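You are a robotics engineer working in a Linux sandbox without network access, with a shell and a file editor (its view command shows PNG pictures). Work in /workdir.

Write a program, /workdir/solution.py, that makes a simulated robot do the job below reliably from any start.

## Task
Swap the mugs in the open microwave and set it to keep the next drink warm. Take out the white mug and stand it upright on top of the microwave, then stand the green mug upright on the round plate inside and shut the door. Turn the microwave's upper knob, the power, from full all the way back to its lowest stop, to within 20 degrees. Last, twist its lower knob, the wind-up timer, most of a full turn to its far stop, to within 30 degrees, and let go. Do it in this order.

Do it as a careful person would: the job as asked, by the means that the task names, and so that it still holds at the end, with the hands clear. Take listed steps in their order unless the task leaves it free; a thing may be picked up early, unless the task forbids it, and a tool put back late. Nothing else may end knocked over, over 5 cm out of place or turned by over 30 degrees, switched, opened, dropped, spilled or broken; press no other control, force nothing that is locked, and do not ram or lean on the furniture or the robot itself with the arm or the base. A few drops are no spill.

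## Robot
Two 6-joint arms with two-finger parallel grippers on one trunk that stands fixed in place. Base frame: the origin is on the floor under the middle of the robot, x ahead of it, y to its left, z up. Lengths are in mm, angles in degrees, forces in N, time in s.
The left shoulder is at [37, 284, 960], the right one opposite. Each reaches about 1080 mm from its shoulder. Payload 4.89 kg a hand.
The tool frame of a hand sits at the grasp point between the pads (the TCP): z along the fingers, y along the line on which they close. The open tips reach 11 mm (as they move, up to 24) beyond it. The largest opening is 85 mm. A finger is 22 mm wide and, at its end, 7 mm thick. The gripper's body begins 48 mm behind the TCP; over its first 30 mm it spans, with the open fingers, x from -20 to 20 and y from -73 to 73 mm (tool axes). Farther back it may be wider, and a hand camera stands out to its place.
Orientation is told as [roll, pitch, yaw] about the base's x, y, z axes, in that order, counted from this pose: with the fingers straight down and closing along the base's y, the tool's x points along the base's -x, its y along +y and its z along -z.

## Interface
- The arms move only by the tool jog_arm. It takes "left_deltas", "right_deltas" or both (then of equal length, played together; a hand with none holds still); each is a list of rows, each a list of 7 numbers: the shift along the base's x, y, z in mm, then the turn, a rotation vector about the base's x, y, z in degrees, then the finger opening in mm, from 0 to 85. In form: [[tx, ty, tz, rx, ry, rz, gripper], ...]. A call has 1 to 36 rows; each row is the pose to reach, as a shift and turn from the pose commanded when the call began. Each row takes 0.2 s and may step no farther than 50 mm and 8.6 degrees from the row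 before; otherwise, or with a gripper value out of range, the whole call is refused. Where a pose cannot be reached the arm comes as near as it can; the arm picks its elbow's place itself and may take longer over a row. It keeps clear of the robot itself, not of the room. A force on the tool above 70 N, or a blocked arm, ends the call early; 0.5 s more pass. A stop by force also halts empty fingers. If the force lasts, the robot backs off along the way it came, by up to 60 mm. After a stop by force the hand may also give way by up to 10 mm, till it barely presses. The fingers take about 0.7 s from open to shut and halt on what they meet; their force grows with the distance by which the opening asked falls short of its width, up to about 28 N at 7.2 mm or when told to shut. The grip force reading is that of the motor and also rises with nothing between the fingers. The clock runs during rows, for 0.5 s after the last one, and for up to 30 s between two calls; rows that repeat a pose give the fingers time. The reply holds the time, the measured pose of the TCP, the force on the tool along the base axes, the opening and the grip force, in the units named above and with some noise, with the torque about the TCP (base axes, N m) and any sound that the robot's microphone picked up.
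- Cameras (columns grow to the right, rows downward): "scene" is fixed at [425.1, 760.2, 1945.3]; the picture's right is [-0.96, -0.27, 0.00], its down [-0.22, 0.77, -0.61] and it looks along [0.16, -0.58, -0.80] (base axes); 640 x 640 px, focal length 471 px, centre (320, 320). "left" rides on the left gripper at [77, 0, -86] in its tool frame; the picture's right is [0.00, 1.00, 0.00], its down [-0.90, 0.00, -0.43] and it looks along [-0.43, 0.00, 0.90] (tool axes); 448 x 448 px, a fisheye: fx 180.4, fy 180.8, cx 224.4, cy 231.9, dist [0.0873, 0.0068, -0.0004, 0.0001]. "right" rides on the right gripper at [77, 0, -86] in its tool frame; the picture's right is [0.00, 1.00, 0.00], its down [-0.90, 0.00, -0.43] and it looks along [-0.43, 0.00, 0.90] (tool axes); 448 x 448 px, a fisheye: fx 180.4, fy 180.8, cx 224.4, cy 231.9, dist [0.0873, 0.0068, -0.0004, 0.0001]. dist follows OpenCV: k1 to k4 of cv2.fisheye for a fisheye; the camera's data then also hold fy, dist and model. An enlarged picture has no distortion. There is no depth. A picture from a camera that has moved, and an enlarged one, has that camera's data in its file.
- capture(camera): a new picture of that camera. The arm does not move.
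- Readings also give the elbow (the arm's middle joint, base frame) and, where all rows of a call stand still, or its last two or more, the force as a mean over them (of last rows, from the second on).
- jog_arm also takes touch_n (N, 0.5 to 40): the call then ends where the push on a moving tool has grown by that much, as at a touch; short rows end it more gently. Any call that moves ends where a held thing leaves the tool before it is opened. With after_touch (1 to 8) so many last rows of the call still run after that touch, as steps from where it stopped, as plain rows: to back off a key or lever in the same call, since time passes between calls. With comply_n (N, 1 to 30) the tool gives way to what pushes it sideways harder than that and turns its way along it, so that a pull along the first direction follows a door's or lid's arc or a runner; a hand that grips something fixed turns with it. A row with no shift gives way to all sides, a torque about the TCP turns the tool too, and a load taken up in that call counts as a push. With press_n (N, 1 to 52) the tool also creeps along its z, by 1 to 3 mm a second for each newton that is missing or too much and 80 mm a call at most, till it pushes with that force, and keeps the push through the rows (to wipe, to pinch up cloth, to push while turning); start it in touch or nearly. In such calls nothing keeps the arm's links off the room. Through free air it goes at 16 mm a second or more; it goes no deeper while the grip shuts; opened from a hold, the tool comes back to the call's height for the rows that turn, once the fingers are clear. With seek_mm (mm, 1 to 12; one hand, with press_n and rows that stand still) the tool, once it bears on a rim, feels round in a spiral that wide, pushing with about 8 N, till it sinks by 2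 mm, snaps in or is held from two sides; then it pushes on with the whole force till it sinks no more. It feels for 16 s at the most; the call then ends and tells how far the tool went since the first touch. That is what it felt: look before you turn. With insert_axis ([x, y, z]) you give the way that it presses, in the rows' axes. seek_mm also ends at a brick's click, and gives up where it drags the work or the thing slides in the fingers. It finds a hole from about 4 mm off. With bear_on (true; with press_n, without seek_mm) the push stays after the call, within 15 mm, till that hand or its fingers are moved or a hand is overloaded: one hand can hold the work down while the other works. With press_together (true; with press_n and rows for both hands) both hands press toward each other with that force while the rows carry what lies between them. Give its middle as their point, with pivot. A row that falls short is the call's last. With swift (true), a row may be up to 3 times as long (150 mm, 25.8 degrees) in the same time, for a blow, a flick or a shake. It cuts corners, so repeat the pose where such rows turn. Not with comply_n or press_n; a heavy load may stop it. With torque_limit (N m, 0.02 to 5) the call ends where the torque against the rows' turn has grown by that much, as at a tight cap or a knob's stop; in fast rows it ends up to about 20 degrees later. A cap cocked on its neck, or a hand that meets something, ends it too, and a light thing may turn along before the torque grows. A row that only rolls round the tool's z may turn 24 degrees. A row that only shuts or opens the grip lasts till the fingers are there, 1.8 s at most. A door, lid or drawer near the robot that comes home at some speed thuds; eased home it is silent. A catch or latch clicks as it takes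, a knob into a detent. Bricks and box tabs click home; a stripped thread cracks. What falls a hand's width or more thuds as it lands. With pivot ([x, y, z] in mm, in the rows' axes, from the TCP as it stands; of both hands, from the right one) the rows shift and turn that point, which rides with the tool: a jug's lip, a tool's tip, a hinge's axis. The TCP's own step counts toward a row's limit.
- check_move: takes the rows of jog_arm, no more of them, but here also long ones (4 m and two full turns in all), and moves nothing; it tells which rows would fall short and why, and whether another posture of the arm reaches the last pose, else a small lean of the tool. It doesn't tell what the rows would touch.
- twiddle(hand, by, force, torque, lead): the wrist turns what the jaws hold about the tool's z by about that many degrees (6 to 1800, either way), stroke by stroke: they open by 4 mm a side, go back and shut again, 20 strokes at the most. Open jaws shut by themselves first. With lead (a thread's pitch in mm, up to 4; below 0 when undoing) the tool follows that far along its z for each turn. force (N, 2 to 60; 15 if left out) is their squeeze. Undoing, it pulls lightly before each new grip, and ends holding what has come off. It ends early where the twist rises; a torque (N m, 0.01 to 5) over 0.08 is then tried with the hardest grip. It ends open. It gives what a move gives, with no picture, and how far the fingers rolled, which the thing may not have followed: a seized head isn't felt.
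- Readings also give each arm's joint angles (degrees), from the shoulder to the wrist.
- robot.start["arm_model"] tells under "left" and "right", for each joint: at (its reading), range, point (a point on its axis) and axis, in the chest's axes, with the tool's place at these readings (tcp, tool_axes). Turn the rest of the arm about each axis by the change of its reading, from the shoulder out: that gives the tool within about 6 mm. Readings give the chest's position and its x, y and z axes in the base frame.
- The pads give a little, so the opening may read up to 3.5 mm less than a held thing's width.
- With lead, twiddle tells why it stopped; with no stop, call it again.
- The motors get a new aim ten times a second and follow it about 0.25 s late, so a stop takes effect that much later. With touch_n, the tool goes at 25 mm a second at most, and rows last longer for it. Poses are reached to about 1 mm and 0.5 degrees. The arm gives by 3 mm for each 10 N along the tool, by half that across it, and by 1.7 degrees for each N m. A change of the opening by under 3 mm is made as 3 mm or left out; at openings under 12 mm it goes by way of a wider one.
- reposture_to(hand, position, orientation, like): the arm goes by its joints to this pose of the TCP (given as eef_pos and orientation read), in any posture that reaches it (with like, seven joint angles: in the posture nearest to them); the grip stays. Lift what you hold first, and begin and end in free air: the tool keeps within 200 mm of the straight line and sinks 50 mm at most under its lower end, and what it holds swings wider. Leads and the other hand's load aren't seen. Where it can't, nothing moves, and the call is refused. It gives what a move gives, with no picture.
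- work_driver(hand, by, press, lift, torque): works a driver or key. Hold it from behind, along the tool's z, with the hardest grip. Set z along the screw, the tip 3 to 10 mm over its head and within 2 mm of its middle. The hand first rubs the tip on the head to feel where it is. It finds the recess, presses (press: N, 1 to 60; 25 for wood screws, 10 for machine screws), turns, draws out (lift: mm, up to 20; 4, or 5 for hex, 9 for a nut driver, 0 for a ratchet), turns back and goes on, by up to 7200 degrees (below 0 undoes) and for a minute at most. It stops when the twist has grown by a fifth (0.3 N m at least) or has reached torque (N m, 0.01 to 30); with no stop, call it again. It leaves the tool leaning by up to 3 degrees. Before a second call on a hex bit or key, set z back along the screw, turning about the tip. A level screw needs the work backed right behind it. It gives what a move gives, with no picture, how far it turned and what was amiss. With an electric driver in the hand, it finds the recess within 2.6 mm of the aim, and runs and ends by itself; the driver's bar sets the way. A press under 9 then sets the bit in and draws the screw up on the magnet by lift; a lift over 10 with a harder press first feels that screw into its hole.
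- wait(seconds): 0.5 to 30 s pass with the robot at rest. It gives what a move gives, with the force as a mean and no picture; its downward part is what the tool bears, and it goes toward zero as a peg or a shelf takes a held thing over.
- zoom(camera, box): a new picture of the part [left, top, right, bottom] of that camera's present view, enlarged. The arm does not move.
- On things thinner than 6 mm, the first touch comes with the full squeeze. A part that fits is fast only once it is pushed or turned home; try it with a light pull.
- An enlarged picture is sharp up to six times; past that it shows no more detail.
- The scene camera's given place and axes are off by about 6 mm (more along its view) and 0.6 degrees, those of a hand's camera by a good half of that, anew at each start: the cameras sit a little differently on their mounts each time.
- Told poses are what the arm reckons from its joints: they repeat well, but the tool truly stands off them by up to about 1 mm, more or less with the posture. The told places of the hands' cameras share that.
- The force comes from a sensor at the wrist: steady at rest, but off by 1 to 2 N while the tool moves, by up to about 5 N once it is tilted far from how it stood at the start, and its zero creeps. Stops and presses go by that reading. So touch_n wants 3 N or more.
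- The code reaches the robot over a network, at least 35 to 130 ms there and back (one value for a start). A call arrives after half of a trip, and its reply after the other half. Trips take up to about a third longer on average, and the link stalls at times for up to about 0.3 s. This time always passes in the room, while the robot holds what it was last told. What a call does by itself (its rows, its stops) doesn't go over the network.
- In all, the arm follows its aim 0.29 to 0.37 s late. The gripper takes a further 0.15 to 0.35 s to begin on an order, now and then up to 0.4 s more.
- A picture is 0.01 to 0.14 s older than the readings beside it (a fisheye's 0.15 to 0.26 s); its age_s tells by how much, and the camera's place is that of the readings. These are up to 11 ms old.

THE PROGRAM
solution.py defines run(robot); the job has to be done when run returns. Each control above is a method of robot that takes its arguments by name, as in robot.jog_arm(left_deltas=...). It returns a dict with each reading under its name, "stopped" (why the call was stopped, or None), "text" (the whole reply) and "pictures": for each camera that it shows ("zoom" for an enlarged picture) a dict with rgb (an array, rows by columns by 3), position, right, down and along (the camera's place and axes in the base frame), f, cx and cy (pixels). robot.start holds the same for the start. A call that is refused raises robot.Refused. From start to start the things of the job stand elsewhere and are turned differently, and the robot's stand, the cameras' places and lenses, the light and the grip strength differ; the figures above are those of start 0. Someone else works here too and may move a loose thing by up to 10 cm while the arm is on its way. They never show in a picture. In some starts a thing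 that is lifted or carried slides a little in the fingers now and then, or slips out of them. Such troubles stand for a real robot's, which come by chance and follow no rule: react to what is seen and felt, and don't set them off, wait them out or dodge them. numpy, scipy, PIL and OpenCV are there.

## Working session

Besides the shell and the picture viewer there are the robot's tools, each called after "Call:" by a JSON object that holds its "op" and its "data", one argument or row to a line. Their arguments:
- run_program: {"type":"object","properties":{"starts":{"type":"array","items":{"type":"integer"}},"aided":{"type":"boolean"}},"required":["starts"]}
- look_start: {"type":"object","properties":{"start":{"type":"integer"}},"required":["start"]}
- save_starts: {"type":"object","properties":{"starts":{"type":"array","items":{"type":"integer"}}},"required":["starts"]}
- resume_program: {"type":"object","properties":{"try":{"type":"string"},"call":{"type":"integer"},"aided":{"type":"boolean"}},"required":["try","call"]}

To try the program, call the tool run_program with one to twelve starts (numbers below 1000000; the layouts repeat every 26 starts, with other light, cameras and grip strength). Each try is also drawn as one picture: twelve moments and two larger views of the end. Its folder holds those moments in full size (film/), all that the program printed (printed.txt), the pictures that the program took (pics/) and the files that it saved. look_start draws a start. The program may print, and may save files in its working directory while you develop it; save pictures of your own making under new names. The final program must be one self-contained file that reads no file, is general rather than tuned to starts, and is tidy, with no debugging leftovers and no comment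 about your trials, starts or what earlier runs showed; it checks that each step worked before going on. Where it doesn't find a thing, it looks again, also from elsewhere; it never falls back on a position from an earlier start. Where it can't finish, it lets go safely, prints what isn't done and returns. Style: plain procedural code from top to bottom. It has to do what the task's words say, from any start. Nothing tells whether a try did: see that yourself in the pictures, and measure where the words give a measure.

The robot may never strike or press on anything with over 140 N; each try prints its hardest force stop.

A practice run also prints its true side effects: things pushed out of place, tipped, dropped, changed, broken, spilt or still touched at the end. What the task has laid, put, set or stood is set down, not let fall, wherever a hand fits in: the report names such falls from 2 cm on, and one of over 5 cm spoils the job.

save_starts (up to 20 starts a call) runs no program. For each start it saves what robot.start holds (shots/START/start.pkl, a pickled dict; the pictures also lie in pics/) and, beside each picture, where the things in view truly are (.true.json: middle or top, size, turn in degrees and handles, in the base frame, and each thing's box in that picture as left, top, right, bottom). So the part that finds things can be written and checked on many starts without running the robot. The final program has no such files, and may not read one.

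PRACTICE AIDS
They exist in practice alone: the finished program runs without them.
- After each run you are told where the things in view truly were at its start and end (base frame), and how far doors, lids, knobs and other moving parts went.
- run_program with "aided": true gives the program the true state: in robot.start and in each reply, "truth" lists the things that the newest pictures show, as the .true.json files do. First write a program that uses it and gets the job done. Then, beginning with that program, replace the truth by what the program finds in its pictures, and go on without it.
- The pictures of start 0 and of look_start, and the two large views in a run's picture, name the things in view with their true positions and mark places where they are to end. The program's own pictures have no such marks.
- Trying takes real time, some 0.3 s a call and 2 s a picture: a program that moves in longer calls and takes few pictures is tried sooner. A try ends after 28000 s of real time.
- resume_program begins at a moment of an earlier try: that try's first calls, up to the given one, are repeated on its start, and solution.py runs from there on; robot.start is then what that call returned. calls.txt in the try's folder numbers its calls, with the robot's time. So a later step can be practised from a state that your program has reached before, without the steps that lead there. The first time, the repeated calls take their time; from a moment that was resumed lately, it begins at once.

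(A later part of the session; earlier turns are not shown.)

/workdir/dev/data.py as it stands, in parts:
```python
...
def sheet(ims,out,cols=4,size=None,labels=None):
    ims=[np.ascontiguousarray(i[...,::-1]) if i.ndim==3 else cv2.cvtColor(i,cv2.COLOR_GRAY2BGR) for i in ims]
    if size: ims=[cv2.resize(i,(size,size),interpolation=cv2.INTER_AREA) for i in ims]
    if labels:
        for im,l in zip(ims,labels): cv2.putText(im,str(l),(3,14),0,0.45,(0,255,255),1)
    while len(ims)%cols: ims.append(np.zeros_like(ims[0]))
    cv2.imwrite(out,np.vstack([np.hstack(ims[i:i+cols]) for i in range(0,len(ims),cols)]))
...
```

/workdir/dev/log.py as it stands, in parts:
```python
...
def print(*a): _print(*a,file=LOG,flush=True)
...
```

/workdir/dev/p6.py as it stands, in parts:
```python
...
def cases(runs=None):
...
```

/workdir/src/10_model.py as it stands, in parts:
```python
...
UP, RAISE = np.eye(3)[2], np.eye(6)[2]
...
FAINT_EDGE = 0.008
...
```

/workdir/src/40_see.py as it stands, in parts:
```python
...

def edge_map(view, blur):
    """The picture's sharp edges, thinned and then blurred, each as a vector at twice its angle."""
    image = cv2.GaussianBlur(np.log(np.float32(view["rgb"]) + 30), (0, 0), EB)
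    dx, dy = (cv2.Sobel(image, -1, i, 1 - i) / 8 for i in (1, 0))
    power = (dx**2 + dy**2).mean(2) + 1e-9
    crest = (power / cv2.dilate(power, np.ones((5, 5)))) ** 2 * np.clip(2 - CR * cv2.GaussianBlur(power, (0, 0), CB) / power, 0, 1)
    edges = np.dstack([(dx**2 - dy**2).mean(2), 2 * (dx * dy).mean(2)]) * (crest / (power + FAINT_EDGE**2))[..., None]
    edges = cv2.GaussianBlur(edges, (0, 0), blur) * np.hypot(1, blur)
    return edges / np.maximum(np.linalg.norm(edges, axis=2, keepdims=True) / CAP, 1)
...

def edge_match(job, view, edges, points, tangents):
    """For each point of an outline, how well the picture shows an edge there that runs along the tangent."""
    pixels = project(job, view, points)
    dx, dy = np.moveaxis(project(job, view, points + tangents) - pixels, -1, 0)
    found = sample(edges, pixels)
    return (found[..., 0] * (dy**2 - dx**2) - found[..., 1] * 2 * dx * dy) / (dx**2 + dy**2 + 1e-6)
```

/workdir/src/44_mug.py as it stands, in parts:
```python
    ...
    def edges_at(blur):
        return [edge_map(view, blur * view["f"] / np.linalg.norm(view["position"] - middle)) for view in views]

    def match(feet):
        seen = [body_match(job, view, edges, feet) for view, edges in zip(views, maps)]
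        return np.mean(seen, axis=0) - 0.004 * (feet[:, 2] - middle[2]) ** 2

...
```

```bash
cd /workdir; cat src/44_mug.py src/50_job.py
```

```text
# ---------------------------------------------------------------- seeing the mugs

def body_match(job, view, edges, feet):
    """How well the picture shows the sides, the foot and the rim of a mug standing at each of these places."""
    toward = camera_of(job, view)[0] - feet
    facing = np.degrees(np.arctan2(toward[:, 1:2], toward[:, :1]))
    graze = np.degrees(np.arccos(np.minimum(MUG_RADIUS / np.hypot(toward[:, :1], toward[:, 1:2]), 1)))
    sides = heading(facing + graze * np.repeat([-1, 1], 14)) * MUG_RADIUS + UP * np.tile(np.linspace(6, 84, 14), 2)[:, None]
    rings = np.repeat(RINGS if toward[0, 2] > MUG_HEIGHT + 15 else RINGS[:2], 6, axis=0)
    angles = facing + rings[:, 2] + np.resize(np.linspace(-65, 65, 6), len(rings))
    points = np.concatenate([sides, heading(angles) * rings[:, :1] + UP * rings[:, 1:2]], 1)
    tangents = np.concatenate([np.broadcast_to(UP, sides.shape), heading(angles + 90)], 1)
    return edge_match(job, view, edges, feet[:, None] + points, tangents).mean(1)


def handle_match(job, view, edges, foot, bearings):
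    """For each bearing, how much of a handle's outline the picture shows; what is hidden counts for nothing."""
    line = densify(HANDLE, 4)
    middle = foot + heading(bearings)[:, None] * line[:, :1] + UP * line[:, 1:]
    tangents = np.gradient(middle, axis=1)
    back = camera_of(job, view)[0] - middle
    back /= np.linalg.norm(back, axis=2, keepdims=True)
    across = np.cross(tangents, back)
    length = np.linalg.norm(across, axis=2)
    points = middle + np.multiply.outer([-TUBE + 1, TUBE - 1], across / length[..., None])
    rays = points[..., None, :] + back[:, :, None] * np.arange(0, 120, 8)[:, None]
    shown = post_gap(rays, foot, MUG_RADIUS, MUG_HEIGHT).min(-1) > 1.5
    match = edge_match(job, view, edges, points, tangents / 4)
    return (shown * length * (HM * match.min(0) + (1 - HM) * match - HB)).sum((0, 2))


def find_mug(job, views, middle, span, bearing=None):
    """The mug that stands upright within span mm of a point on a surface, or None. Its bearing may be expected."""
    def edges_at(blur):
        return [edge_map(view, blur * view["f"] / np.linalg.norm(view["position"] - middle)) for view in views]

    def match(feet):
        seen = [body_match(job, view, edges, feet) for view, edges in zip(views, maps)]
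        return np.mean(seen, axis=0) - 0.004 * (feet[:, 2] - middle[2]) ** 2

    maps = edges_at(2.0)
    feet = middle + grid(*[np.arange(-span, span + 1, 3.0)] * 2, [0])
    foot = feet[match(feet).argmax()]
    for blur in (1.2, 0.6):
        maps = edges_at(blur)
        foot = climb(match, foot, np.array([1.5, 1.5, 1]) * blur, 8)
    job['dbg']=match(foot[None])[0]
    if match(foot[None])[0] < 0.0:
        return None
    bearings = np.arange(-180, 180, 1.5)
    shown = sum(handle_match(job, view, edges, foot, bearings) for view, edges in zip(views, edges_at(HBL)))
    if bearing is not None:
        shown -= 0.1 * np.minimum(np.abs(wrap(bearings - bearing)), 40)
    job['dbg2']=shown
    return np.r_[foot, bearings[np.convolve(np.tile(shown, 3), [1, 2, 3, 2, 1], "same")[240:480].argmax()]]
RINGS = np.array([(38.5, 3, 0), (38.5, 88.7, 0), (36, 90, 0), (35, 88.5, 180), (38, 89.5, 180)])
HB=0.1
HM=0.5
HBL=1.0
# ---------------------------------------------------------------- the steps

def find_oven(robot, job):
    """Find the lit opening from above, then measure it from close by with the hand that will reach in."""
    for hand in SIDE:
        glide(robot, job, hand, np.r_[job["base"][hand] + [310, -90 * SIDE[hand], 500], -10 * SIDE[hand], 55, 0])
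    job["oven"] = rough_oven(job, [look(robot, job, hand) for hand in SIDE])
    job["hand"] = "left" if job["oven"][1] > 50 else "right"
    calibrate(robot, job, job["hand"])


def calibrate(robot, job, hand):
    """Fit the oven's place and the mount of this hand's camera to views from several sides."""
    take_turn(robot, job, hand)
    for yaw, pitch, roll in ((20, 35, 55), (-10, 35, -55), (5, 25, 0)):
        opening = from_oven(job, [0, 0, 140])
        view = look_from(robot, job, hand, opening, 300, yaw, pitch, roll)
        job["oven views"].append(view)
        keep('oven_zoom', enlarge(robot, job, view, opening, 230))
    fit_oven(job, hand)


def find_white(robot, job):
    hand, middle = job["hand"], from_oven(job, PLATE + 45 * UP)
    take_turn(robot, job, hand)
    views = [enlarge(robot, job, look_from(robot, job, hand, middle, 380, yaw, 28), middle, 160) for yaw in (-10, 20)]
    job["mugs"]["white"] = find_mug(job, views, "white")


def find_green(robot, job):
    hand, middle = "right", from_oven(job, [170, -520, 0])
    take_turn(robot, job, hand)
    views = [look_from(robot, job, hand, middle, 480, yaw, 55) for yaw in (35, -5)]
    job["clutter"] = survey(job, views)
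    keep('counter_zoom', enlarge(robot, job, views[1], middle, 300))
    mug = find_mug(job, views, "green")
    close = [enlarge(robot, job, views[1], mug[:3] + 45 * UP, 110)]
    job["mugs"]["green"] = mug
    close.append(enlarge(robot, job, look_from(robot, job, hand, mug[:3] + 45 * UP, 330, 25, 65), mug[:3] + 45 * UP, 110))
    job["mugs"]["green"] = find_mug(job, close, "green")


def see_again(robot, job, hand, name):
    """Look from here at a mug that should stand at its known place. Returns how far off it is, or None."""
    mug = job["mugs"][name]
    view = enlarge(robot, job, look(robot, job, hand), mug[:3] + 45 * UP, 100)
    seen = find_mug(job, [view], name)
    if seen is None:
        return None
    job["mugs"][name] = seen
    return seen[:3] - mug[:3]


def holding(job, hand):
    return 72 < job["reading"][hand + "_gripper_width"] < 82


def move_mug(robot, job, name, plan):
    """Carry out a plan. Returns whether the mug was then seen standing where it was meant to."""
    hand = plan["hand"]
    if hand not in job["mounts"]:
        calibrate(robot, job, hand)
    take_turn(robot, job, hand)
    travel(robot, job, hand, plan["reach"][0])
    shift = see_again(robot, job, hand, name)
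    say(job, hand, f"at reach {name} {plan['hold']} {shift}")
    if shift is None or np.linalg.norm(shift) > 4:
        return False
    shift = np.r_[shift, 0, 0, 0]
    arrived = jog(robot, job, hand, plan["reach"] + shift, touch_n=6)
    keep('hold', look(robot, job, hand))
    say(job, hand, "at hold")
    if not arrived:
        return False
    set_fingers(robot, job, hand, 0)
    say(job, hand, "gripped")
    if not holding(job, hand):
        set_fingers(robot, job, hand, OPEN)
        return False
    jog(robot, job, hand, densify(np.vstack([job["pose"][hand], plan["lift"] + shift]), 6)[1:])
    keep('lifted', look(robot, job, hand))
    say(job, hand, "lifted")
    if holding(job, hand):
        glide(robot, job, hand, plan["carry"], 24)
        keep('carried', look(robot, job, hand))
        say(job, hand, "carried")
    if not holding(job, hand):
        set_fingers(robot, job, hand, OPEN)
        job["mugs"][name][:2] = job["pose"][hand][:2]
        keep('lost', look(robot, job, hand))
        return False
    if not set_down(robot, job, hand, plan["lower"]):
        print("!! not supported")
    keep('down', look(robot, job, hand))
    say(job, hand, f"touched {job['pose'][hand][2] - plan['hold'][2] - plan['placed'][2]:.1f}")
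    set_fingers(robot, job, hand, OPEN)
    pose = job["pose"][hand]
    job["mugs"][name] = np.r_[pose[:2] + heading(pose[3])[:2] * plan["hold"][3], plan["placed"][2:]]
    leave(robot, job, hand)
    shift = see_again(robot, job, hand, name)
    say(job, hand, f"left it {shift}")
    return shift is not None


def bring(robot, job, name, find, make_plan, height):
    """Move a mug, in as many steps as it takes, until it stands at that height above the counter."""
    known = False
    for attempt in range(10):
        if not known:
            find(robot, job)
        if abs(to_oven(job, job["mugs"][name][:3])[2] - height) < 10:
            return
        plan = make_plan(job, job["hand"], attempt < 5)
        known = plan is not None and move_mug(robot, job, name, plan)
    raise Trouble(f"the {name} mug could not be brought to its place")


def take_out_white(robot, job):
    bring(robot, job, "white", find_white, plan_white, TOP)


def put_in_green(robot, job):
    bring(robot, job, "green", find_green, plan_green, PLATE[2])


def swing_door(robot, job):
    """Push the door until it is ajar. Where the left shoulder is in its way, that arm tucks back and the right goes on."""
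    for hand in (job["hand"], OTHER[job["hand"]]):
        arc, angle = plan_swing(job, hand)
        if arc is not None:
            take_turn(robot, job, hand, 0)
            travel(robot, job, hand, arc[0])
            if not jog(robot, job, hand, densify(arc, 12)[1:], touch_n=15):
                raise Trouble("something stops the door")
            say(job, hand, f"swung {angle}")
            job["door"] = angle
            leave(robot, job, hand)
        if job["door"] <= AJAR:
            return
        job["parking"]["left"] = np.r_[job["base"]["left"] + [-130, -150, 500], -90, 90, 0]
    raise Trouble("neither arm can swing the door")


def shut_door(robot, job):
    """Press the door home slowly, a little deeper each time, and feel with a light touch whether it stays there."""
    swing_door(robot, job)
    hand, (before, near, shut) = plan_latch(job)
    take_turn(robot, job, hand, 0)
    travel(robot, job, hand, before)
    glide(robot, job, hand, near, 6, touch_n=15)
    inward = np.r_[heading(job["oven"][3]), 0, 0, 0]
    for depth in (3, 6, 9):
        for force in (40, 4):
            jog(robot, job, hand, densify(np.array([near, shut + depth * inward]), 1.2), touch_n=force)
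            gap = (shut - job["pose"][hand]) @ inward
            say(job, hand, f"latch {force} {gap:.1f}")
            glide(robot, job, hand, near, 12)
        if gap < 5:
            job["door"] = 0.0
            return
    raise Trouble("the door does not latch")


def read_knob(robot, job, hand, knob):
    """The angle of a knob's pointer, clockwise from straight up."""
    target = from_oven(job, knob)
    for yaw in (0, 20, -20):
        angle = pointer_angle(job, enlarge(robot, job, look_from(robot, job, hand, target, 200, yaw, 14), target, 50), knob)
        if angle is not None:
            return angle
    raise Trouble("a knob's pointer cannot be seen")


def stroke(robot, job, hand, knob, angle, stop):
    """Grip the knob's blade and turn it toward the stop as far as the wrist goes. Returns its angle then, and whether it stopped."""
    way = np.sign(stop - angle)
    roll = way * ((way * angle + 150) % 180 - 150)
    glide(robot, job, hand, knob_poses(job, knob, -5, roll))
    glide(robot, job, hand, knob_poses(job, knob, 14, roll), 5, touch_n=4)
    say(job, hand, f"knob touch {to_oven(job, job['pose'][hand][:3]) - knob}")
    glide(robot, job, hand, job["pose"][hand] - np.r_[2 * heading(job["oven"][3]), 0, 0, 0], 5)
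    stopped = not 5 < set_fingers(robot, job, hand, 0) < 13
    if not stopped:
        rest = abs(stop - angle)
        turns = np.r_[np.arange(7, rest - 25, 7), np.arange(max(rest - 25, 2), rest + 12, 2.5)]
        poses = job["pose"][hand] + way * np.outer(turns[turns <= 150 - way * roll], np.eye(6)[5])
        stopped = not jog(robot, job, hand, poses, torque_limit=0.25)
        angle += job["pose"][hand][5] - roll
    say(job, hand, f"stroke {angle}")
    set_fingers(robot, job, hand, 26)
    glide(robot, job, hand, knob_poses(job, knob, -5, job["pose"][hand][5]), 10)
    return angle, stopped or way * (angle - stop) > 0


def turn_knob(robot, job, knob, stop):
    """Turn a knob, stroke by stroke, until it meets its stop and is seen to point there."""
    hand = knob_hand(job, knob)
    take_turn(robot, job, hand)
    for _ in range(5):
        angle = read_knob(robot, job, hand, knob)
        print("pointer", angle)
        if abs(angle - stop) < 8:
            return
        travel(robot, job, hand, knob_poses(job, knob, -5, 0.0))
        set_fingers(robot, job, hand, 26)
        for _ in range(3):
            angle, done = stroke(robot, job, hand, knob, angle, stop)
            if done:
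                break
        glide(robot, job, hand, knob_poses(job, knob, -5, 0.0))
        set_fingers(robot, job, hand, OPEN)
    raise Trouble("the knob does not reach its stop")


def turn_power_down(robot, job):
    turn_knob(robot, job, POWER_KNOB, 0.0)


def wind_timer(robot, job):
    turn_knob(robot, job, TIMER_KNOB, 300.0)


def run(robot):
    start = robot.start
    job = {"reading": start, "door": DOOR_OPEN, "mugs": {}, "mounts": {}, "oven views": [],
           "clutter": np.array([[(-20, -1400, 0), (600, -277, 100)]], np.float32),
           "base": {hand: np.add(start["chest position"], start["arm_model"][hand]["point"][0]) for hand in SIDE},
           "pose": {hand: np.r_[start[hand + "_eef_pos"], start[hand + "_orientation"][2], 90, 0] for hand in SIDE},
           "opening": dict.fromkeys(SIDE, OPEN)}
    job["parking"] = {hand: np.r_[job["base"][hand] + [290, 130 * SIDE[hand], 490], 25 * SIDE[hand], 70, 0] for hand in SIDE}
    begin(robot, job)
    for step in (find_oven, take_out_white, put_in_green, shut_door, turn_power_down, wind_timer):
        step(robot, job)
    for hand in SIDE:
        park(robot, job, hand)
```

```bash
cd /workdir; for f in build data p2 p6 p7 p8 p9 log aided; do echo "=== $f"; cat dev/$f.py; done; ls /tmp/fits.pkl
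```

```text
=== build
import sys,glob
parts=[open(f).read().strip('\n') for f in sorted(glob.glob('/workdir/src/*.py'))+sys.argv[1:]]
open('/workdir/solution.py','w').write('\n\n\n'.join(parts)+'\n')
=== data
import pickle,glob,sys,numpy as np,cv2
def load_views(run):
    return pickle.load(open(glob.glob(f'/workdir/runs/{run}*/views.pkl')[0],'rb'))
def sheet(ims,out,cols=4,size=None,labels=None):
    ims=[np.ascontiguousarray(i[...,::-1]) if i.ndim==3 else cv2.cvtColor(i,cv2.COLOR_GRAY2BGR) for i in ims]
    if size: ims=[cv2.resize(i,(size,size),interpolation=cv2.INTER_AREA) for i in ims]
    if labels:
        for im,l in zip(ims,labels): cv2.putText(im,str(l),(3,14),0,0.45,(0,255,255),1)
    while len(ims)%cols: ims.append(np.zeros_like(ims[0]))
    cv2.imwrite(out,np.vstack([np.hstack(ims[i:i+cols]) for i in range(0,len(ims),cols)]))
import time,os
sys.path.insert(0,'/workdir/dev')
from truth import truth
for f in sorted(glob.glob('/workdir/src/*.py')): exec(open(f).read())
np.set_printoptions(precision=2,suppress=True,linewidth=200)
RUNS=[os.path.basename(os.path.dirname(p)) for p in sorted(glob.glob('/workdir/runs/*/views.pkl'))]
def get(run):
    V=pickle.load(open(f'/workdir/runs/{run}/views.pkl','rb'))
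    for v in V:
        v['tool']=tool_axes(v['pose'])
        for k in ('position','right','down','along'): v[k]=np.array(v[k],float)
    T=truth(int(run.split('start')[1]))
    job={'mounts':{h:np.zeros(6) for h in SIDE},'oven':np.r_[T['O'],0.],'door':100.,'mugs':{},'clutter':np.zeros((0,2,3))}
    return V,T,job
=== p2
exec(open('/workdir/dev/data.py').read())
M={}
for run in RUNS:
    V,T,job=get(run); t=time.time(); O=job['oven'].copy()
    views=[v for v in V if 'oven_zoom' in v['tag']]
    job['oven']=rough_oven(job,V[:2]); r=job['oven']-O
    q0=0; r2=r*0
    if not views: print(run,r,r2,q0); continue
    q1=fit_oven(job,views[:3]); r3=job['oven']-O
    q=fit_oven(job,views)
    M[run]=(job['oven'],job['mounts'])
    print(run,r.round(),r3.round(1),f'{q1:.2f}',(job['oven']-O).round(1),f'{q:.2f}',[m.round(1) for m in job['mounts'].values() if abs(m).max()>1e-3],f'{time.time()-t:.1f}s')
pickle.dump(M,open('/tmp/fits.pkl','wb'))
=== p6
exec(open('/workdir/dev/data.py').read())
F=pickle.load(open('/tmp/fits.pkl','rb'))
def tmugs(v,job):
    out=[]
    for t in v['truth']:
        if t['name']=='mug' and t['tilt']<2:
            a=np.radians(t['yaw']); out.append(np.r_[np.array(t['centre'])-[19.5*np.cos(a),19.5*np.sin(a),45],t['yaw']])
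    return out
def cases(runs=None):
  for run in runs or RUNS:
    if run not in F: continue
    V,T,job=get(run); O=job['oven'].copy(); job['oven'],job['mounts']=F[run]
    groups=[]
    for i,v in enumerate(V):
        if v['tag'][-1]!='enlarge' or 'read_knob' in v['tag']: continue
        name='white' if 'take_out_white' in v['tag'] else 'green'
        kind='again' if 'see_again' in v['tag'] else 'find'
        if kind=='find' and groups and groups[-1][0]=='find' and len(groups[-1][2])==1 and groups[-1][1]==name: groups[-1][2].append(v)
        else: groups.append((kind,name,[v]))
    for kind,name,vs in groups:
        v=vs[-1]; ms=tmugs(v,job)
        if not ms: continue
        m=min(ms,key=lambda m:np.linalg.norm(project(job,v,m[:3]+45*UP)-224))
        if name=='green': m=min(ms,key=lambda m:np.linalg.norm(m[:3]-v['mugs']['green'][:3]))
        m=m.copy(); m[:3]+=job['oven'][:3]-O[:3]
        yield run,job,kind,name,vs,m
if __name__=='__main__':
  rs=np.arange(34,42.1,0.5); zs=np.arange(-4,5.1,0.5); S={}
  for run,job,kind,name,vs,m in cases():
    for v in vs:
        e=edge_map(v,0.5)
        f=climb(lambda p: body_match(job,v,e,np.c_[p,np.full(len(p),m[2])]).mean(1),m[:2],np.array([1.,1]),6); f=np.r_[f,m[2]]
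        R0=RINGS.copy(); acc=[]
        for dz in zs:
            RINGS=R0+[0,dz]; x=body_match(job,v,e,f[None])[0]; acc.append([x[24:32].mean(),x[32:40].mean(),x[40:].mean() if len(x)>40 else np.nan])
        RINGS=R0; S.setdefault((name,kind,'z'),[]).append(acc); acc=[]
        for r in rs:
            MUG_RADIUS=r; acc.append(body_match(job,v,e,f[None])[0][:24].mean())
        MUG_RADIUS=39.; S.setdefault((name,kind,'r'),[]).append(acc); acc=[]
        for t in np.arange(3,8.1,.5):
            TUBE=t; HB=0; acc.append(handle_match(job,v,e,f,m[3:4])[0])
        S.setdefault((name,kind,'tube'),[]).append(acc)
  print(rs,zs)
  for k,a in S.items(): print(k,len(a)); print(np.nanmean(a,0).T)
=== p7
exec(open('/workdir/dev/p6.py').read().split("if __name__")[0])
def draw(job,v,m,scale=2,marks=True):
    im=cv2.resize(v['rgb'],None,fx=scale,fy=scale,interpolation=cv2.INTER_CUBIC)
    def dots(P,c):
        for p in project(job,v,P).reshape(-1,2): cv2.circle(im,tuple(np.round((p+0.5)*scale-0.5).astype(int)),1,c,-1)
    a=np.arange(0,360,12.)
    dots(m[:3]+heading(a)*39+90*UP,(255,0,0)); dots(m[:3]+heading(a)*39,(255,0,0))
    dots(m[:3]+heading(m[3])*HANDLE[:,:1]+UP*HANDLE[:,1:],(0,0,255))
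    return im
if __name__=='__main__':
  ims=[]
  for run,job,kind,name,vs,m in cases(['021_start31','021_start37']):
    v=vs[-1]
    e=edge_map(v,0.5)
    m[:2]=climb(lambda p: body_match(job,v,e,np.c_[p,np.full(len(p),m[2])]).mean(1),m[:2],np.array([1.,1]),6)
    im=draw(job,v,m); c=(project(job,v,m[:3]+45*UP+heading(m[3])*15)*2).astype(int); c=np.clip(c,300,896-300)
    ims.append(im[c[1]-300:c[1]+300,c[0]-300:c[0]+300])
  print(len(ims)); sheet([ims[i] for i in (0,3,4,5,6,7)],'/tmp/a.png',3)
=== p8
exec(open('/workdir/dev/p6.py').read().split("if __name__")[0])
ims=[]
for run in ('021_start31','021_start36','021_start37','018_start7','018_start2','018_start4'):
    V,T,job=get(run); job['oven'],job['mounts']=F[run]
    vs=[v for v in V if 'find_green' in v['tag'] and v['tag'][-1]=='look'][:2]
    xs,ys=np.arange(-60,540,2.),np.arange(-260,-1060,-2.)[:300+100]
    P=from_oven(job,grid(xs[::-1],ys,[0])).reshape(len(xs),len(ys),3)
    print(run,[to_oven(job,v['position']).round() for v in vs],to_oven(job,T['green'][:3]).round())
    R=[sample(v['rgb'],project(job,v,P)) for v in vs]
    C=[np.log(cv2.GaussianBlur(np.float32(r),(0,0),2)+8) for r in R]; C=[c-c.mean(2,keepdims=True) for c in C]
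    D=[np.linalg.norm(c-np.median(c[100:280,:250].reshape(-1,3),0),axis=2) for c in C]
    ims+=[(255*(r/255)**0.7).astype(np.uint8) for r in R]+[np.clip(np.minimum(*D)*800,0,255).astype(np.uint8)]
sheet(ims,'/tmp/a.png',3)
=== p9
exec(open('/workdir/dev/p6.py').read().split("if __name__")[0])
C=[c for c in cases([r for r in RUNS if r[:3] not in ('013','019','020')]) if not (c[0]=='018_start10' and c[4][-1]['n']>19)]
def test(verbose):
  R=[]
  for run,job,kind,name,vs,m in C:
    t=time.time(); l=to_oven(job,m[:3]); z=[0,52,270][np.abs(l[2]-np.array([0,52,270])).argmin()]
    if kind=='find' and name=='white': mid,span=from_oven(job,[148,0,z]),100
    else: mid,span=from_oven(job,[l[0]+11,l[1]-7,z]),45
    f=find_mug(job,vs,mid,span); s=job['dbg']; sh=job['dbg2']; dt=time.time()-t
    v=vs[-1]; d=m[:3]-v['position']; yaw=np.degrees(np.arctan2(d[1],d[0])); e=(f[:3]-m[:3])@spin(yaw)
    fs=0
    for k in (60,-60):
        g=find_mug(job,vs,mid+heading(yaw+k)*70,30)
        if g is not None and np.linalg.norm(g[:2]-m[:2])>15: fs=max(fs,job['dbg'])
    hid=abs(wrap(m[3]-yaw))<40 and abs(wrap(f[3]-yaw))<50
    R.append((kind=='find',name=='white',*e,0 if hid else wrap(f[3]-m[3]),s,fs))
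    if verbose and (abs(e[1])>2.5 or abs(e[0])>5 or abs(e[2])>2.5 or abs(R[-1][5])>4 or s<0.2 or fs>s-0.08): print(run,v['n'],kind,name,z,e.round(1),'hand %.0f (rel %.0f)'%(wrap(f[3]-m[3]),wrap(m[3]-yaw)),'s %.2f false %.2f'%(s,fs),'%.0f'%sh.max())
  R=np.array(R)
  for a in (1,0):
   for b in (1,0):
    r=R[(R[:,0]==a)&(R[:,1]==b)][:,2:]; print('  ',a,b,len(r),'med',np.median(r,0),'sd',1.48*np.median(abs(r-np.median(r,0)),0)[:4],'min s',r[:,4].min().round(2),'max false',r[:,5].max().round(2),'bad pos',(np.hypot(r[:,0]/2,r[:,1])>4).sum(),'bad handle',(abs(r[:,3])>8).sum())
for arg in sys.argv[1:]:
    print(arg); G=dict(globals()); exec(arg.rstrip('v')); test(arg.endswith('v')); globals().update(G)
=== log
import pickle
LOG=open('log.txt','w'); _print=print
def print(*a): _print(*a,file=LOG,flush=True)
DEV={'n':0,'truth':[],'kept':[]}
def say(job,hand,tag):
    r=job['reading']
    extra=[l[:70] for l in r['text'].split('\n') if not l.startswith(('time','left_','right_','chest','head','left joints','right joints','stopped'))]
    print(f"{r['time']:.0f}s",hand,tag,np.round(to_oven(job,np.array(r[hand+'_eef_pos'])),1),'F',r[hand+'_contact_force'],'w',r[hand+'_gripper_width'],(r['stopped'] or '')[:60],extra or '')
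def keep(tag,view):
    view['tag'].append(tag)
    if tag in ('hold','lifted','carried','down','lost') and view['truth']:
        pos,ax=measured(DEV['job'],view['hand'])
        for t in view['truth']:
            if t['name']=='mug' and np.linalg.norm((t['centre']-pos)[:2])<70:
                a=np.radians(t['yaw']); b=np.array(t['centre'])-[19.5*np.cos(a),19.5*np.sin(a),45]; y=view['pose'][3]
                print('   ',tag,'mug rel',(b-pos)@spin(y),'handle',round(wrap(t['yaw']-y)),'tilt',t['tilt'])
    return view
def begin(robot,job):
    np.set_printoptions(precision=1,suppress=True,linewidth=200)
    DEV['job']=job
    if 'truth' in robot.start: DEV['start_truth']=robot.start['truth']
    for nm in ('capture','zoom'):
        def wrapit(f):
            def g(**kw):
                r=f(**kw)
                for k,p in r['pictures'].items():
                    import traceback
                    p['tag']=[fr.name for fr in traceback.extract_stack()[4:-1]]; p['truth']=r.get('truth'); p['hand']=kw['camera']; p['n']=DEV['n']; p['pose']=job['pose'].get(kw['camera']); p['oven']=job.get('oven'); p['mugs']=dict(job['mugs']); p['door']=job['door']; p['mounts']=dict(job['mounts']); DEV['n']+=1
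                    DEV['kept'].append(p)
                return r
            return g
        setattr(robot,nm,wrapit(getattr(robot,nm)))
    jog_arm=robot.jog_arm
    def j(**kw):
        r=jog_arm(**kw)
        bad=[l for l in r['text'].split('\n') if 'leant' in l or 'thud' in l or 'short' in l]
        if bad or (r['stopped'] and 'touch_n' not in kw and 'torque_limit' not in kw): print('!!',r['time'],bad,r['stopped'])
        return r
    robot.jog_arm=j
_run=run
def run(robot):
    try: _run(robot)
    except Exception as e:
        import traceback; print('EXC',repr(e),[(f.name,f.lineno) for f in traceback.extract_tb(e.__traceback__)][1:])
    finally: pickle.dump(DEV['kept'],open('views.pkl','wb')); LOG.close(); _print('\n'.join(l[:150] for l in open('log.txt').read().split('\n') if l.startswith(('!!','EXC','pointer','NOTE','Not')))[-900:])
=== aided
def true_oven():
    top=[t for t in DEV['start_truth'] if t['name']=='microwave top'][0]['top']
    return np.r_[np.array(top)+[-162,47,-270],0.]
def rough_oven(job,views): return true_oven()+np.r_[np.random.normal(size=3)*6,np.random.normal()]
def fit_oven(job,hand): job['oven']=true_oven(); job['mounts'][hand]=np.zeros(6)
def true_mugs(job,views):
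    out={}
    for v in views:
        for t in v['truth']:
            if t['name']=='mug':
                a=np.radians(t['yaw']); b=np.r_[np.array(t['centre'])-[19.5*np.cos(a),19.5*np.sin(a),45],t['yaw']]; l=to_oven(job,b[:3])
                k='red' if l[2]<20 and (t['yaw']==-110 or l[1]<-660) else 'green' if l[2]<20 else 'white' if l[2]>200 or not DEV.get('out') else 'green'
                if l[2]>260: DEV['out']=True
                out[k]=b
                if t['tilt']: print('tilt',t)
    return out
def find_mug(job,views,name): return true_mugs(job,views).get(name)
def survey(job,views):
    r=to_oven(job,true_mugs(job,views)['red'][:3])
    return np.array([[r+(-60,-80,0),r+(45,45,100)],[(40,-900,0),(130,-815,100)]],np.float32)
def pointer_angle(job,view,knob):
    return [t['now'] for t in view['truth'] if ('power' if knob is POWER_KNOB else 'timer') in t['name']][0]
/tmp/fits.pkl
```

```bash
cd /workdir; export OMP_NUM_THREADS=1 OPENBLAS_NUM_THREADS=1; time python dev/p9.py 'HB=0.1;v' 2>&1 | cut -c1-170 | tail -90
```

```text
HB=0.1;v
016_start0 13 again white 52 [4.2 0.1 0.5] hand 27 (rel 23) s 0.27 false 0.28 11
016_start0 19 again white 270 [-0.7 -0.2  0.3] hand 91 (rel 20) s 0.22 false 0.18 4
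016_start0 33 again green 0 [1.  1.1 1.5] hand 39 (rel -44) s 0.27 false 0.10 0
016_start3 13 again white 52 [ 1.5 -2.8 -0.3] hand -6 (rel -100) s 0.33 false 0.17 19
016_start3 19 again white 52 [ 4.  -1.4  0.1] hand -12 (rel -109) s 0.27 false 0.21 54
016_start3 21 again white 52 [ 2.  -2.2 -1.1] hand -26 (rel -102) s 0.27 false 0.26 10
016_start3 27 again white 270 [-0.5 -2.6 -1.1] hand 140 (rel -102) s 0.26 false 0.19 2
016_start3 41 again green 0 [-1.8  1.6  2.4] hand -2 (rel 53) s 0.28 false 0.25 9
018_start1 19 again white 270 [ 2.  -1.9 -1.2] hand 68 (rel -25) s 0.22 false 0.19 5
018_start1 41 again green 0 [-11.3   0.6  -1.4] hand 89 (rel -45) s 0.27 false 0.14 8
018_start1 47 again green 52 [ 0.3 -2.8  1.8] hand 2 (rel -48) s 0.32 false 0.23 8
018_start11 13 again white 52 [-3.6 -0.9  1.3] hand -0 (rel 44) s 0.30 false 0.24 9
018_start11 19 again white 52 [-0.3  1.1  0.1] hand -90 (rel 45) s 0.26 false 0.23 5
018_start11 35 again green 0 [-3.2 -4.4  1.5] hand 3 (rel -44) s 0.30 false 0.17 4
018_start11 47 again green 0 [-1.9 -3.6  1.5] hand 80 (rel -42) s 0.29 false 0.32 1
018_start11 53 again green 52 [ 0.6 -2.6  2.7] hand -44 (rel -32) s 0.41 false 0.38 6
018_start14 13 again white 52 [ 6.3 -0.1 -0.3] hand 2 (rel -124) s 0.35 false 0.28 12
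018_start14 19 again white 52 [ 5.6 -0.1 -1.3] hand 2 (rel -126) s 0.30 false 0.27 5
018_start14 21 again white 52 [6.9 0.  3.2] hand 32 (rel -127) s 0.27 false 0.23 14
018_start14 27 again white 270 [-0.4 -0.2  2.7] hand -2 (rel -139) s 0.34 false 0.39 20
018_start14 33 find green 0 [-0.  -0.4  0.5] hand 160 (rel -164) s 0.22 false 0.06 7
018_start14 47 again green 0 [-0.4  3.1  0.8] hand 0 (rel 144) s 0.25 false 0.10 14
018_start14 49 again green 0 [ 2.3 -2.1 -0.9] hand 6 (rel -99) s 0.34 false 0.39 11
018_start14 55 again green 52 [ 3.2 -1.1 -0.9] hand 3 (rel -99) s 0.37 false 0.37 23
018_start2 13 again white 52 [ 57.1 -49.8  -0. ] hand -152 (rel 179) s 0.29 false 0.29 12
018_start2 21 again white 52 [ 0.5  1.4 -0.1] hand -1 (rel 177) s 0.33 false 0.29 21
018_start2 47 again green 0 [ 0.5 -0.1  0.6] hand 130 (rel -136) s 0.23 false 0.10 8
018_start2 55 again green 52 [ 3.2  0.4 -0.6] hand 95 (rel -36) s 0.44 false 0.30 12
018_start4 19 again white 270 [ 0.2 -0.9 -0.3] hand -116 (rel 167) s 0.36 false 0.20 12
018_start4 25 find green 0 [ 6.6  0.4 -0.9] hand 0 (rel -120) s 0.18 false 0.06 1
018_start4 27 again green 0 [-1.6 -1.6  1.7] hand 5 (rel -92) s 0.31 false 0.21 22
018_start5 13 again white 52 [ 1.4 -1.4  2.3] hand 9 (rel -125) s 0.31 false 0.23 23
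018_start5 19 again white 52 [ 0.  -1.8 -0.3] hand -10 (rel -123) s 0.27 false 0.35 33
018_start5 21 again white 52 [-16.1  -3.9  -1.5] hand 116 (rel -160) s 0.31 false 0.20 13
018_start5 27 again white 270 [ 1.  -0.6 -0.8] hand 126 (rel -170) s 0.36 false 0.21 7
018_start5 35 again green 0 [-4.  -3.3  1.3] hand 7 (rel -73) s 0.23 false 0.13 27
018_start7 27 again green 0 [ 1.7 -0.3  2.2] hand 148 (rel 169) s 0.27 false 0.14 5
018_start7 33 again green 52 [ 0.7 -0.5  2.6] hand 2 (rel 167) s 0.42 false 0.32 18
021_start27 26 again white 52 [ 2.4 -0.8 -1. ] hand 2 (rel -46) s 0.28 false 0.21 8
021_start27 48 again green 0 [-0.4 -0.6 -1.1] hand -169 (rel -148) s 0.26 false 0.14 5
021_start27 54 again green 0 [-1.3 -0.3  1.3] hand -170 (rel -147) s 0.28 false 0.08 4
021_start27 56 again green 0 [ 3.1 -0.6 -1.3] hand 140 (rel -98) s 0.30 false 0.24 5
021_start27 62 again green 52 [ 1.6 -0.8 -1.2] hand -20 (rel -110) s 0.35 false 0.22 28
021_start31 13 again white 52 [ 1.  -1.1  1. ] hand 9 (rel -125) s 0.31 false 0.25 16
021_start31 19 again white 52 [ 0.8 -1.9  0.9] hand -9 (rel -124) s 0.29 false 0.18 29
021_start31 21 again white 52 [ 1.4 -1.2  1.8] hand 56 (rel -99) s 0.30 false 0.42 5
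021_start31 27 again white 270 [-0.2 -1.5  1.2] hand 5 (rel -98) s 0.27 false 0.27 15
021_start31 33 find green 0 [ 0.4 -2.7  2. ] hand 1 (rel -81) s 0.27 false 0.05 28
021_start31 43 again green 0 [-1.9 -2.2  1. ] hand 6 (rel -94) s 0.30 false 0.21 22
021_start31 49 again green 52 [-0.4 -1.4  1.2] hand 6 (rel -98) s 0.33 false 0.19 22
021_start36 13 again white 52 [ 1.8  1.  -0.7] hand 41 (rel 25) s 0.30 false 0.23 15
021_start36 21 again white 52 [-1.9  1.   1.7] hand -2 (rel 56) s 0.25 false 0.20 19
021_start36 29 again white 52 [-7.7  3.1  0.2] hand -46 (rel 90) s 0.29 false 0.21 6
021_start36 35 again white 270 [27.3  8.2 -2.8] hand -142 (rel 90) s 0.20 false 0.20 7
021_start36 57 again green 0 [-0.1  0.5  0. ] hand -4 (rel 93) s 0.24 false 0.16 17
021_start36 63 again green 52 [ 1.   1.9 -0.2] hand -4 (rel 93) s 0.35 false 0.39 23
021_start37 13 again white 52 [-1.2  0.9  1.6] hand -0 (rel 44) s 0.27 false 0.21 9
021_start37 21 again white 52 [ 1.9  0.6 -1.5] hand -4 (rel 88) s 0.32 false 0.34 6
021_start37 41 again green 0 [ 0.8 -0.6 -1.5] hand 50 (rel -48) s 0.28 false 0.08 0
021_start37 43 again green 0 [ 3.5 -0.4 -1.8] hand 3 (rel -98) s 0.25 false 0.38 11
021_start37 49 again green 52 [ 0.3 -1.5 -1.4] hand 22 (rel -99) s 0.36 false 0.40 22
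   1 1 15 med [ 0.26 -0.22  0.85  0.    0.35  0.09] sd [1.39 0.66 0.37 0.  ] min s 0.3 max false 0.14 bad pos 0 bad handle 0
   1 0 14 med [ 0.06 -0.44  0.52  0.5   0.27  0.07] sd [1.31 1.   2.15 0.74] min s 0.18 max false 0.09 bad pos 0 bad handle 1
   0 1 48 med [ 0.28 -0.25  0.38  0.    0.3   0.23] sd [2.18 1.71 1.76 3.7 ] min s 0.2 max false 0.42 bad pos 4 bad handle 18
   0 0 44 med [ 0.36 -0.64  0.7   0.75  0.3   0.17] sd [2.62 1.59 1.36 3.7 ] min s 0.23 max false 0.4 bad pos 2 bad handle 13
real	0m58.288s
user	0m57.431s
sys	0m0.667s
```

```bash
cd /workdir; export OMP_NUM_THREADS=1 OPENBLAS_NUM_THREADS=1; cat > dev/p10.py <<'E'
exec(open('/workdir/dev/p6.py').read().split("if __name__")[0])
ims=[];lab=[]
for run,job,kind,name,vs,m in cases(sys.argv[1:]):
    if kind!='again': continue
    v=vs[-1]; ims.append(v['rgb']); lab.append(f"{run[4:]} {v['n']} f{v['f']:.0f} d{np.linalg.norm(v['position']-m[:3]-45*UP):.0f}")
print(len(ims)); sheet(ims[:20],'/tmp/a.png',5,360,lab)
E
python dev/p10.py 021_start27 021_start31 021_start36 021_start37
```

```text
35
```

View /tmp/a.png

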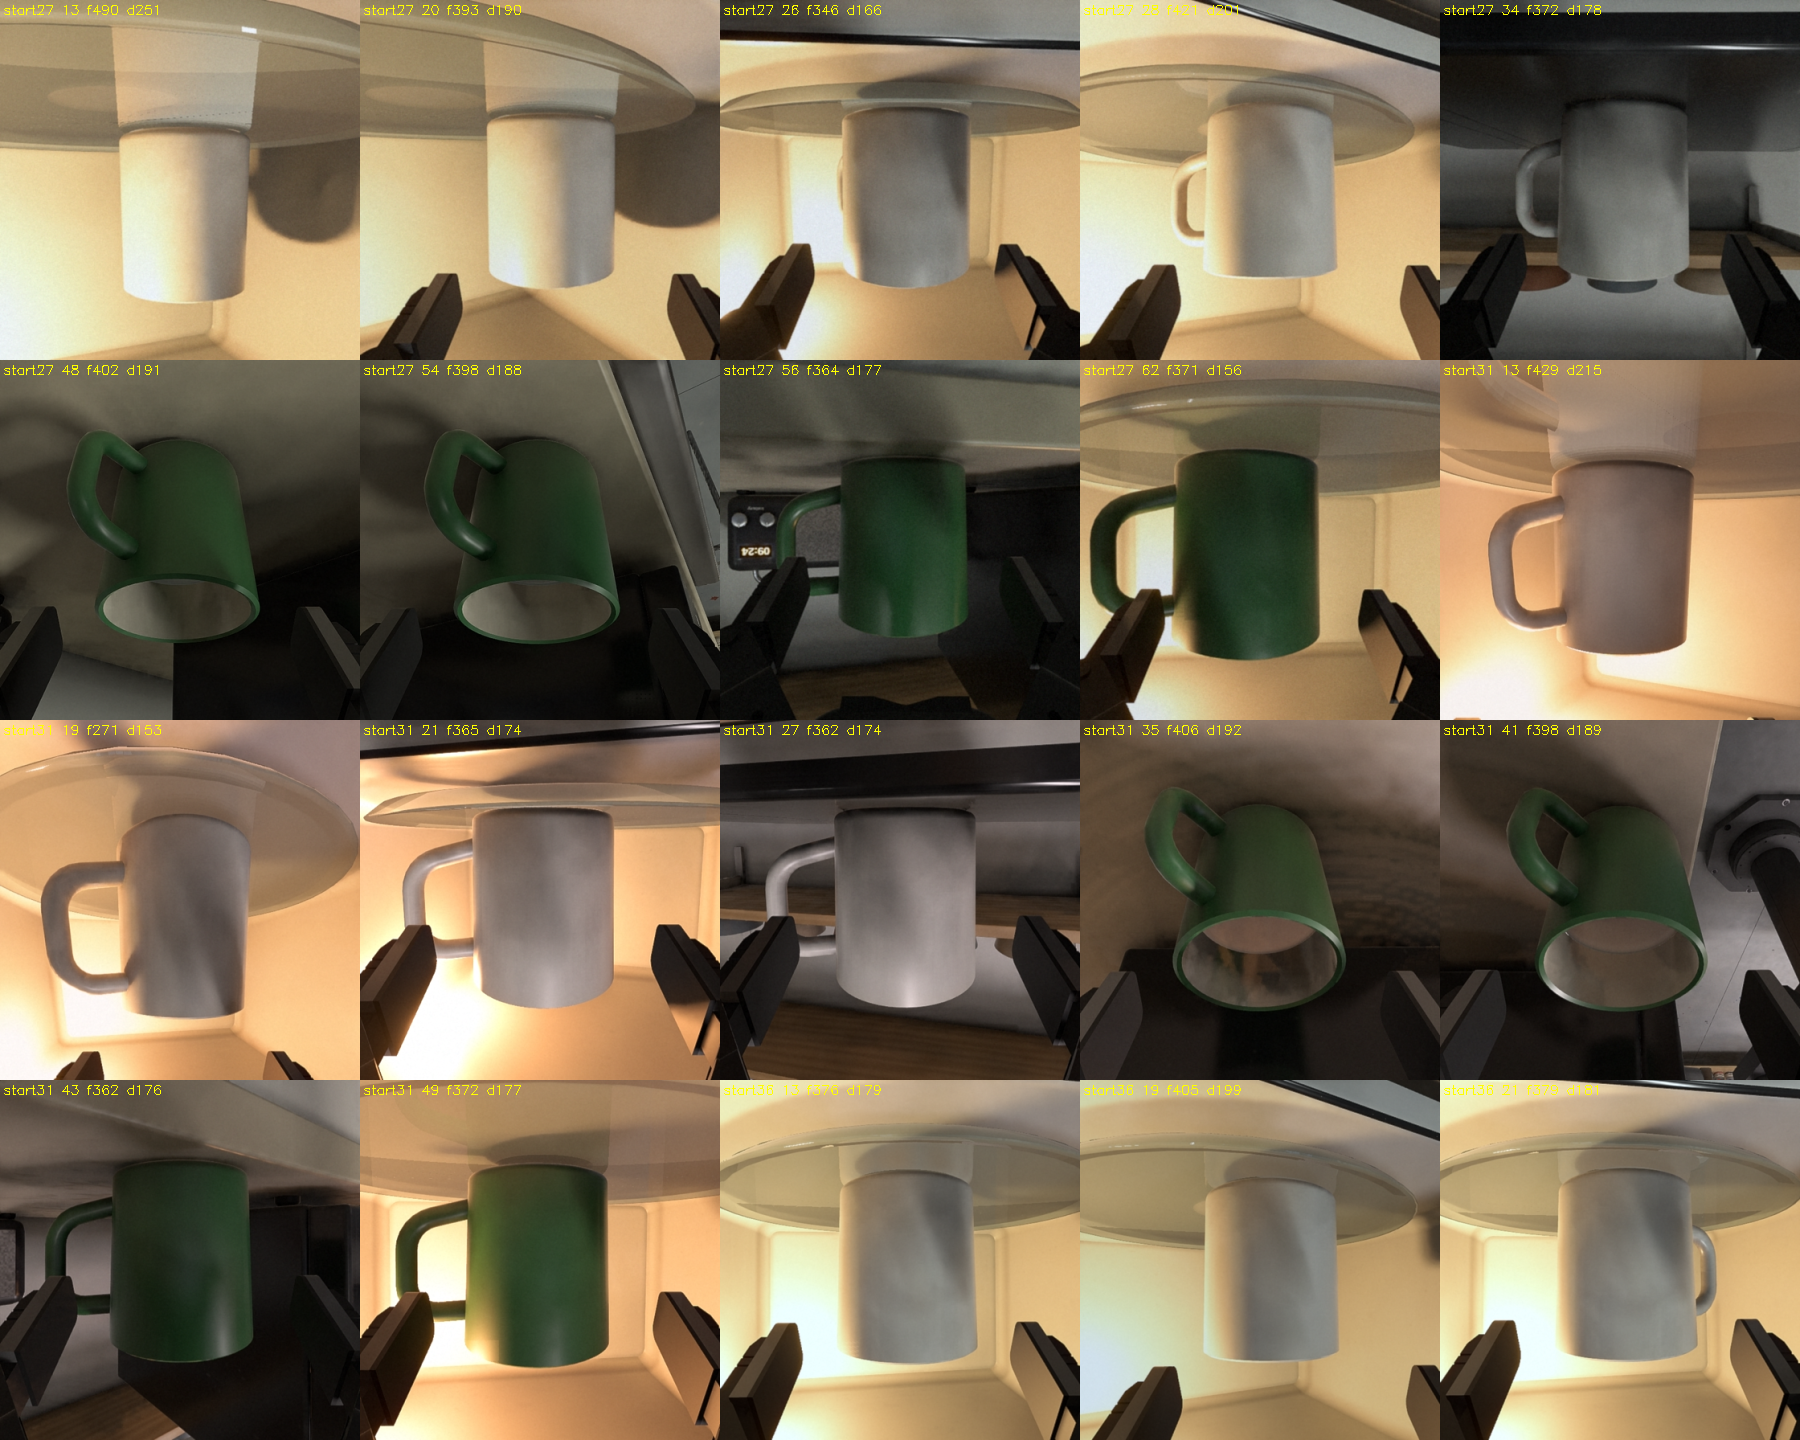

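```bash
cd /workdir; export OMP_NUM_THREADS=1 OPENBLAS_NUM_THREADS=1; python - <<'E'
import re
s=open('src/40_see.py').read()
a=s.index('def edge_map'); b=s.index('def edge_match')
s=s[:a]+'''def edge_map(view, target, blur):
    """The sharp edges around a target, thinned and then blurred by so many mm, each as a vector at twice its angle."""
    size = int(len(view["rgb"]) * PPM * np.linalg.norm(view["position"] - target) / view["f"])
    image = cv2.resize(np.float32(view["rgb"]), (size, size), interpolation=cv2.INTER_AREA)
    image = cv2.GaussianBlur(np.log(image + DARK), (0, 0), EB)
    dx, dy = (cv2.Sobel(image, -1, i, 1 - i) / 8 for i in (1, 0))
    power = (dx**2 + dy**2).mean(2) + 1e-9
    crest = (power / cv2.dilate(power, np.ones((DIL, DIL)))) ** 2 * np.clip(2 - CR * cv2.GaussianBlur(power, (0, 0), CB) / power, 0, 1)
    edges = np.dstack([(dx**2 - dy**2).mean(2), 2 * (dx * dy).mean(2)]) * (crest / (power + FAINT_EDGE**2))[..., None]
    edges = cv2.GaussianBlur(edges, (0, 0), blur * PPM) * np.hypot(1, GAIN * blur * PPM)
    edges /= np.maximum(np.linalg.norm(edges, axis=2, keepdims=True) / CAP, 1)
    return cv2.resize(edges, view["rgb"].shape[:2])
EB,CR,CB,CAP,PPM,DARK,DIL,GAIN=0.8,2.2,3.0,0.8,1.3,30,5,1


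'''+s[b:]
open('src/40_see.py','w').write(s)
s=open('src/44_mug.py').read()
s=s.replace('edge_map(view, blur * view["f"] / np.linalg.norm(view["position"] - middle))','edge_map(view, middle, blur)')
s=s.replace('''    return edge_match(job, view, edges, feet[:, None] + points, tangents).mean(1)
''','''    match = edge_match(job, view, edges, feet[:, None] + points, tangents)
    parts = np.stack([part.mean(1) for part in np.split(match, (14, 28, 34), axis=1)])
    return (1 - PW) * match.mean(1) + PW * np.maximum(parts + P0, 1e-3).prod(0) ** 0.25 - PW * P0
''')
s+='PW,P0,BL=0,0.1,(2.0,1.2,0.6)\n'
s=s.replace('edges_at(2.0)','edges_at(BL[0])').replace('for blur in (1.2, 0.6)','for blur in BL[1:]')
open('src/44_mug.py','w').write(s)
s=open('dev/p9.py').read()
s=s.replace("'bad pos'","'margin',np.percentile(r[:,4]/np.maximum(r[:,5],.01),[0,10,50]).round(2),'bad pos'").replace("'med',np.median(r,0)","'med',np.median(r,0)[4:]")
open('dev/p9.py','w').write(s)
E
(python dev/p9.py 'PPM=1.3' 'PPM=1.0' 'PPM=1.3;CR=0' > /tmp/o1 &  python dev/p9.py 'PPM=1.3;PW=1' 'PPM=1.3;PW=1;GAIN=2' 'PPM=1.3;PW=1;DIL=3;EB=0.6' > /tmp/o2; wait); cat /tmp/o1 /tmp/o2
```

```text
PPM=1.3
   1 1 15 med [0.32 0.07] sd [0.94 0.76 0.42 0.  ] min s 0.26 max false 0.11 margin [3.38 3.54 4.38] bad pos 0 bad handle 0
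   1 0 14 med [0.26 0.06] sd [1.42 1.09 1.44 1.48] min s 0.16 max false 0.08 margin [2.64 3.11 3.85] bad pos 0 bad handle 2
   0 1 48 med [0.31 0.22] sd [2.72 1.73 1.55 5.92] min s 0.18 max false 0.4 margin [0.83 1.01 1.47] bad pos 3 bad handle 20
   0 0 44 med [0.29 0.17] sd [2.68 1.62 1.63 5.18] min s 0.2 max false 0.4 margin [0.77 0.95 1.86] bad pos 1 bad handle 16
PPM=1.0
   1 1 15 med [0.34 0.08] sd [0.62 0.53 0.43 0.  ] min s 0.28 max false 0.12 margin [3.25 3.54 4.48] bad pos 0 bad handle 0
   1 0 14 med [0.26 0.07] sd [1.56 0.79 0.87 3.7 ] min s 0.16 max false 0.09 margin [2.38 2.82 3.95] bad pos 0 bad handle 5
   0 1 48 med [0.3  0.23] sd [3.06 1.72 1.62 8.51] min s 0.17 max false 0.4 margin [0.84 1.03 1.33] bad pos 6 bad handle 19
   0 0 44 med [0.29 0.17] sd [3.02 1.69 1.74 4.44] min s 0.2 max false 0.44 margin [0.61 0.97 1.72] bad pos 3 bad handle 14
PPM=1.3;CR=0
   1 1 15 med [0.38 0.07] sd [1.12 0.69 0.48 2.22] min s 0.32 max false 0.12 margin [3.14 3.49 4.56] bad pos 0 bad handle 5
   1 0 14 med [0.3 0.1] sd [1.55 1.05 0.96 1.48] min s 0.2 max false 0.13 margin [2.41 2.44 2.71] bad pos 1 bad handle 1
   0 1 48 med [0.38 0.3 ] sd [ 8.05  2.3   1.94 25.53] min s 0.23 max false 0.46 margin [0.86 0.94 1.2 ] bad pos 26 bad handle 27
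   0 0 44 med [0.34 0.22] sd [3.42 1.92 1.49 3.33] min s 0.25 max false 0.5 margin [0.76 0.92 1.63] bad pos 9 bad handle 15
PPM=1.3;PW=1
   1 1 15 med [0.32 0.03] sd [0.97 0.77 0.45 0.  ] min s 0.26 max false 0.06 margin [ 6.22  7.19 10.4 ] bad pos 0 bad handle 0
   1 0 14 med [0.25 0.05] sd [1.42 0.78 0.73 1.11] min s 0.15 max false 0.07 margin [2.79 3.51 4.91] bad pos 0 bad handle 2
   0 1 48 med [0.25 0.11] sd [1.19 1.61 0.51 5.55] min s 0.14 max false 0.26 margin [0.71 1.21 2.46] bad pos 2 bad handle 16
   0 0 44 med [0.24 0.11] sd [2.1  1.43 0.72 7.4 ] min s 0.16 max false 0.22 margin [0.92 1.28 2.17] bad pos 4 bad handle 16
PPM=1.3;PW=1;GAIN=2
   1 1 15 med [0.43 0.04] sd [0.94 0.66 0.44 0.  ] min s 0.34 max false 0.07 margin [ 6.51  8.39 10.45] bad pos 0 bad handle 0
   1 0 14 med [0.35 0.06] sd [1.24 0.86 0.66 0.74] min s 0.2 max false 0.09 margin [2.9  3.39 4.91] bad pos 0 bad handle 0
   0 1 48 med [0.33 0.14] sd [1.32 1.46 0.62 9.62] min s 0.19 max false 0.32 margin [0.75 1.21 2.59] bad pos 1 bad handle 20
   0 0 44 med [0.32 0.14] sd [2.3  1.19 0.8  4.81] min s 0.22 max false 0.29 margin [1.02 1.54 2.36] bad pos 2 bad handle 10
PPM=1.3;PW=1;DIL=3;EB=0.6
   1 1 15 med [0.34 0.03] sd [1.12 0.73 0.43 0.  ] min s 0.28 max false 0.06 margin [ 6.12  6.69 10.69] bad pos 0 bad handle 0
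   1 0 14 med [0.28 0.05] sd [1.42 0.78 1.16 0.74] min s 0.16 max false 0.07 margin [3.24 3.49 4.7 ] bad pos 0 bad handle 1
   0 1 48 med [0.27 0.12] sd [1.31 1.57 0.52 5.92] min s 0.17 max false 0.26 margin [0.73 1.23 2.43] bad pos 1 bad handle 17
   0 0 44 med [0.26 0.11] sd [1.99 1.3  0.82 6.29] min s 0.21 max false 0.22 margin [1.02 1.48 2.3 ] bad pos 1 bad handle 13
```

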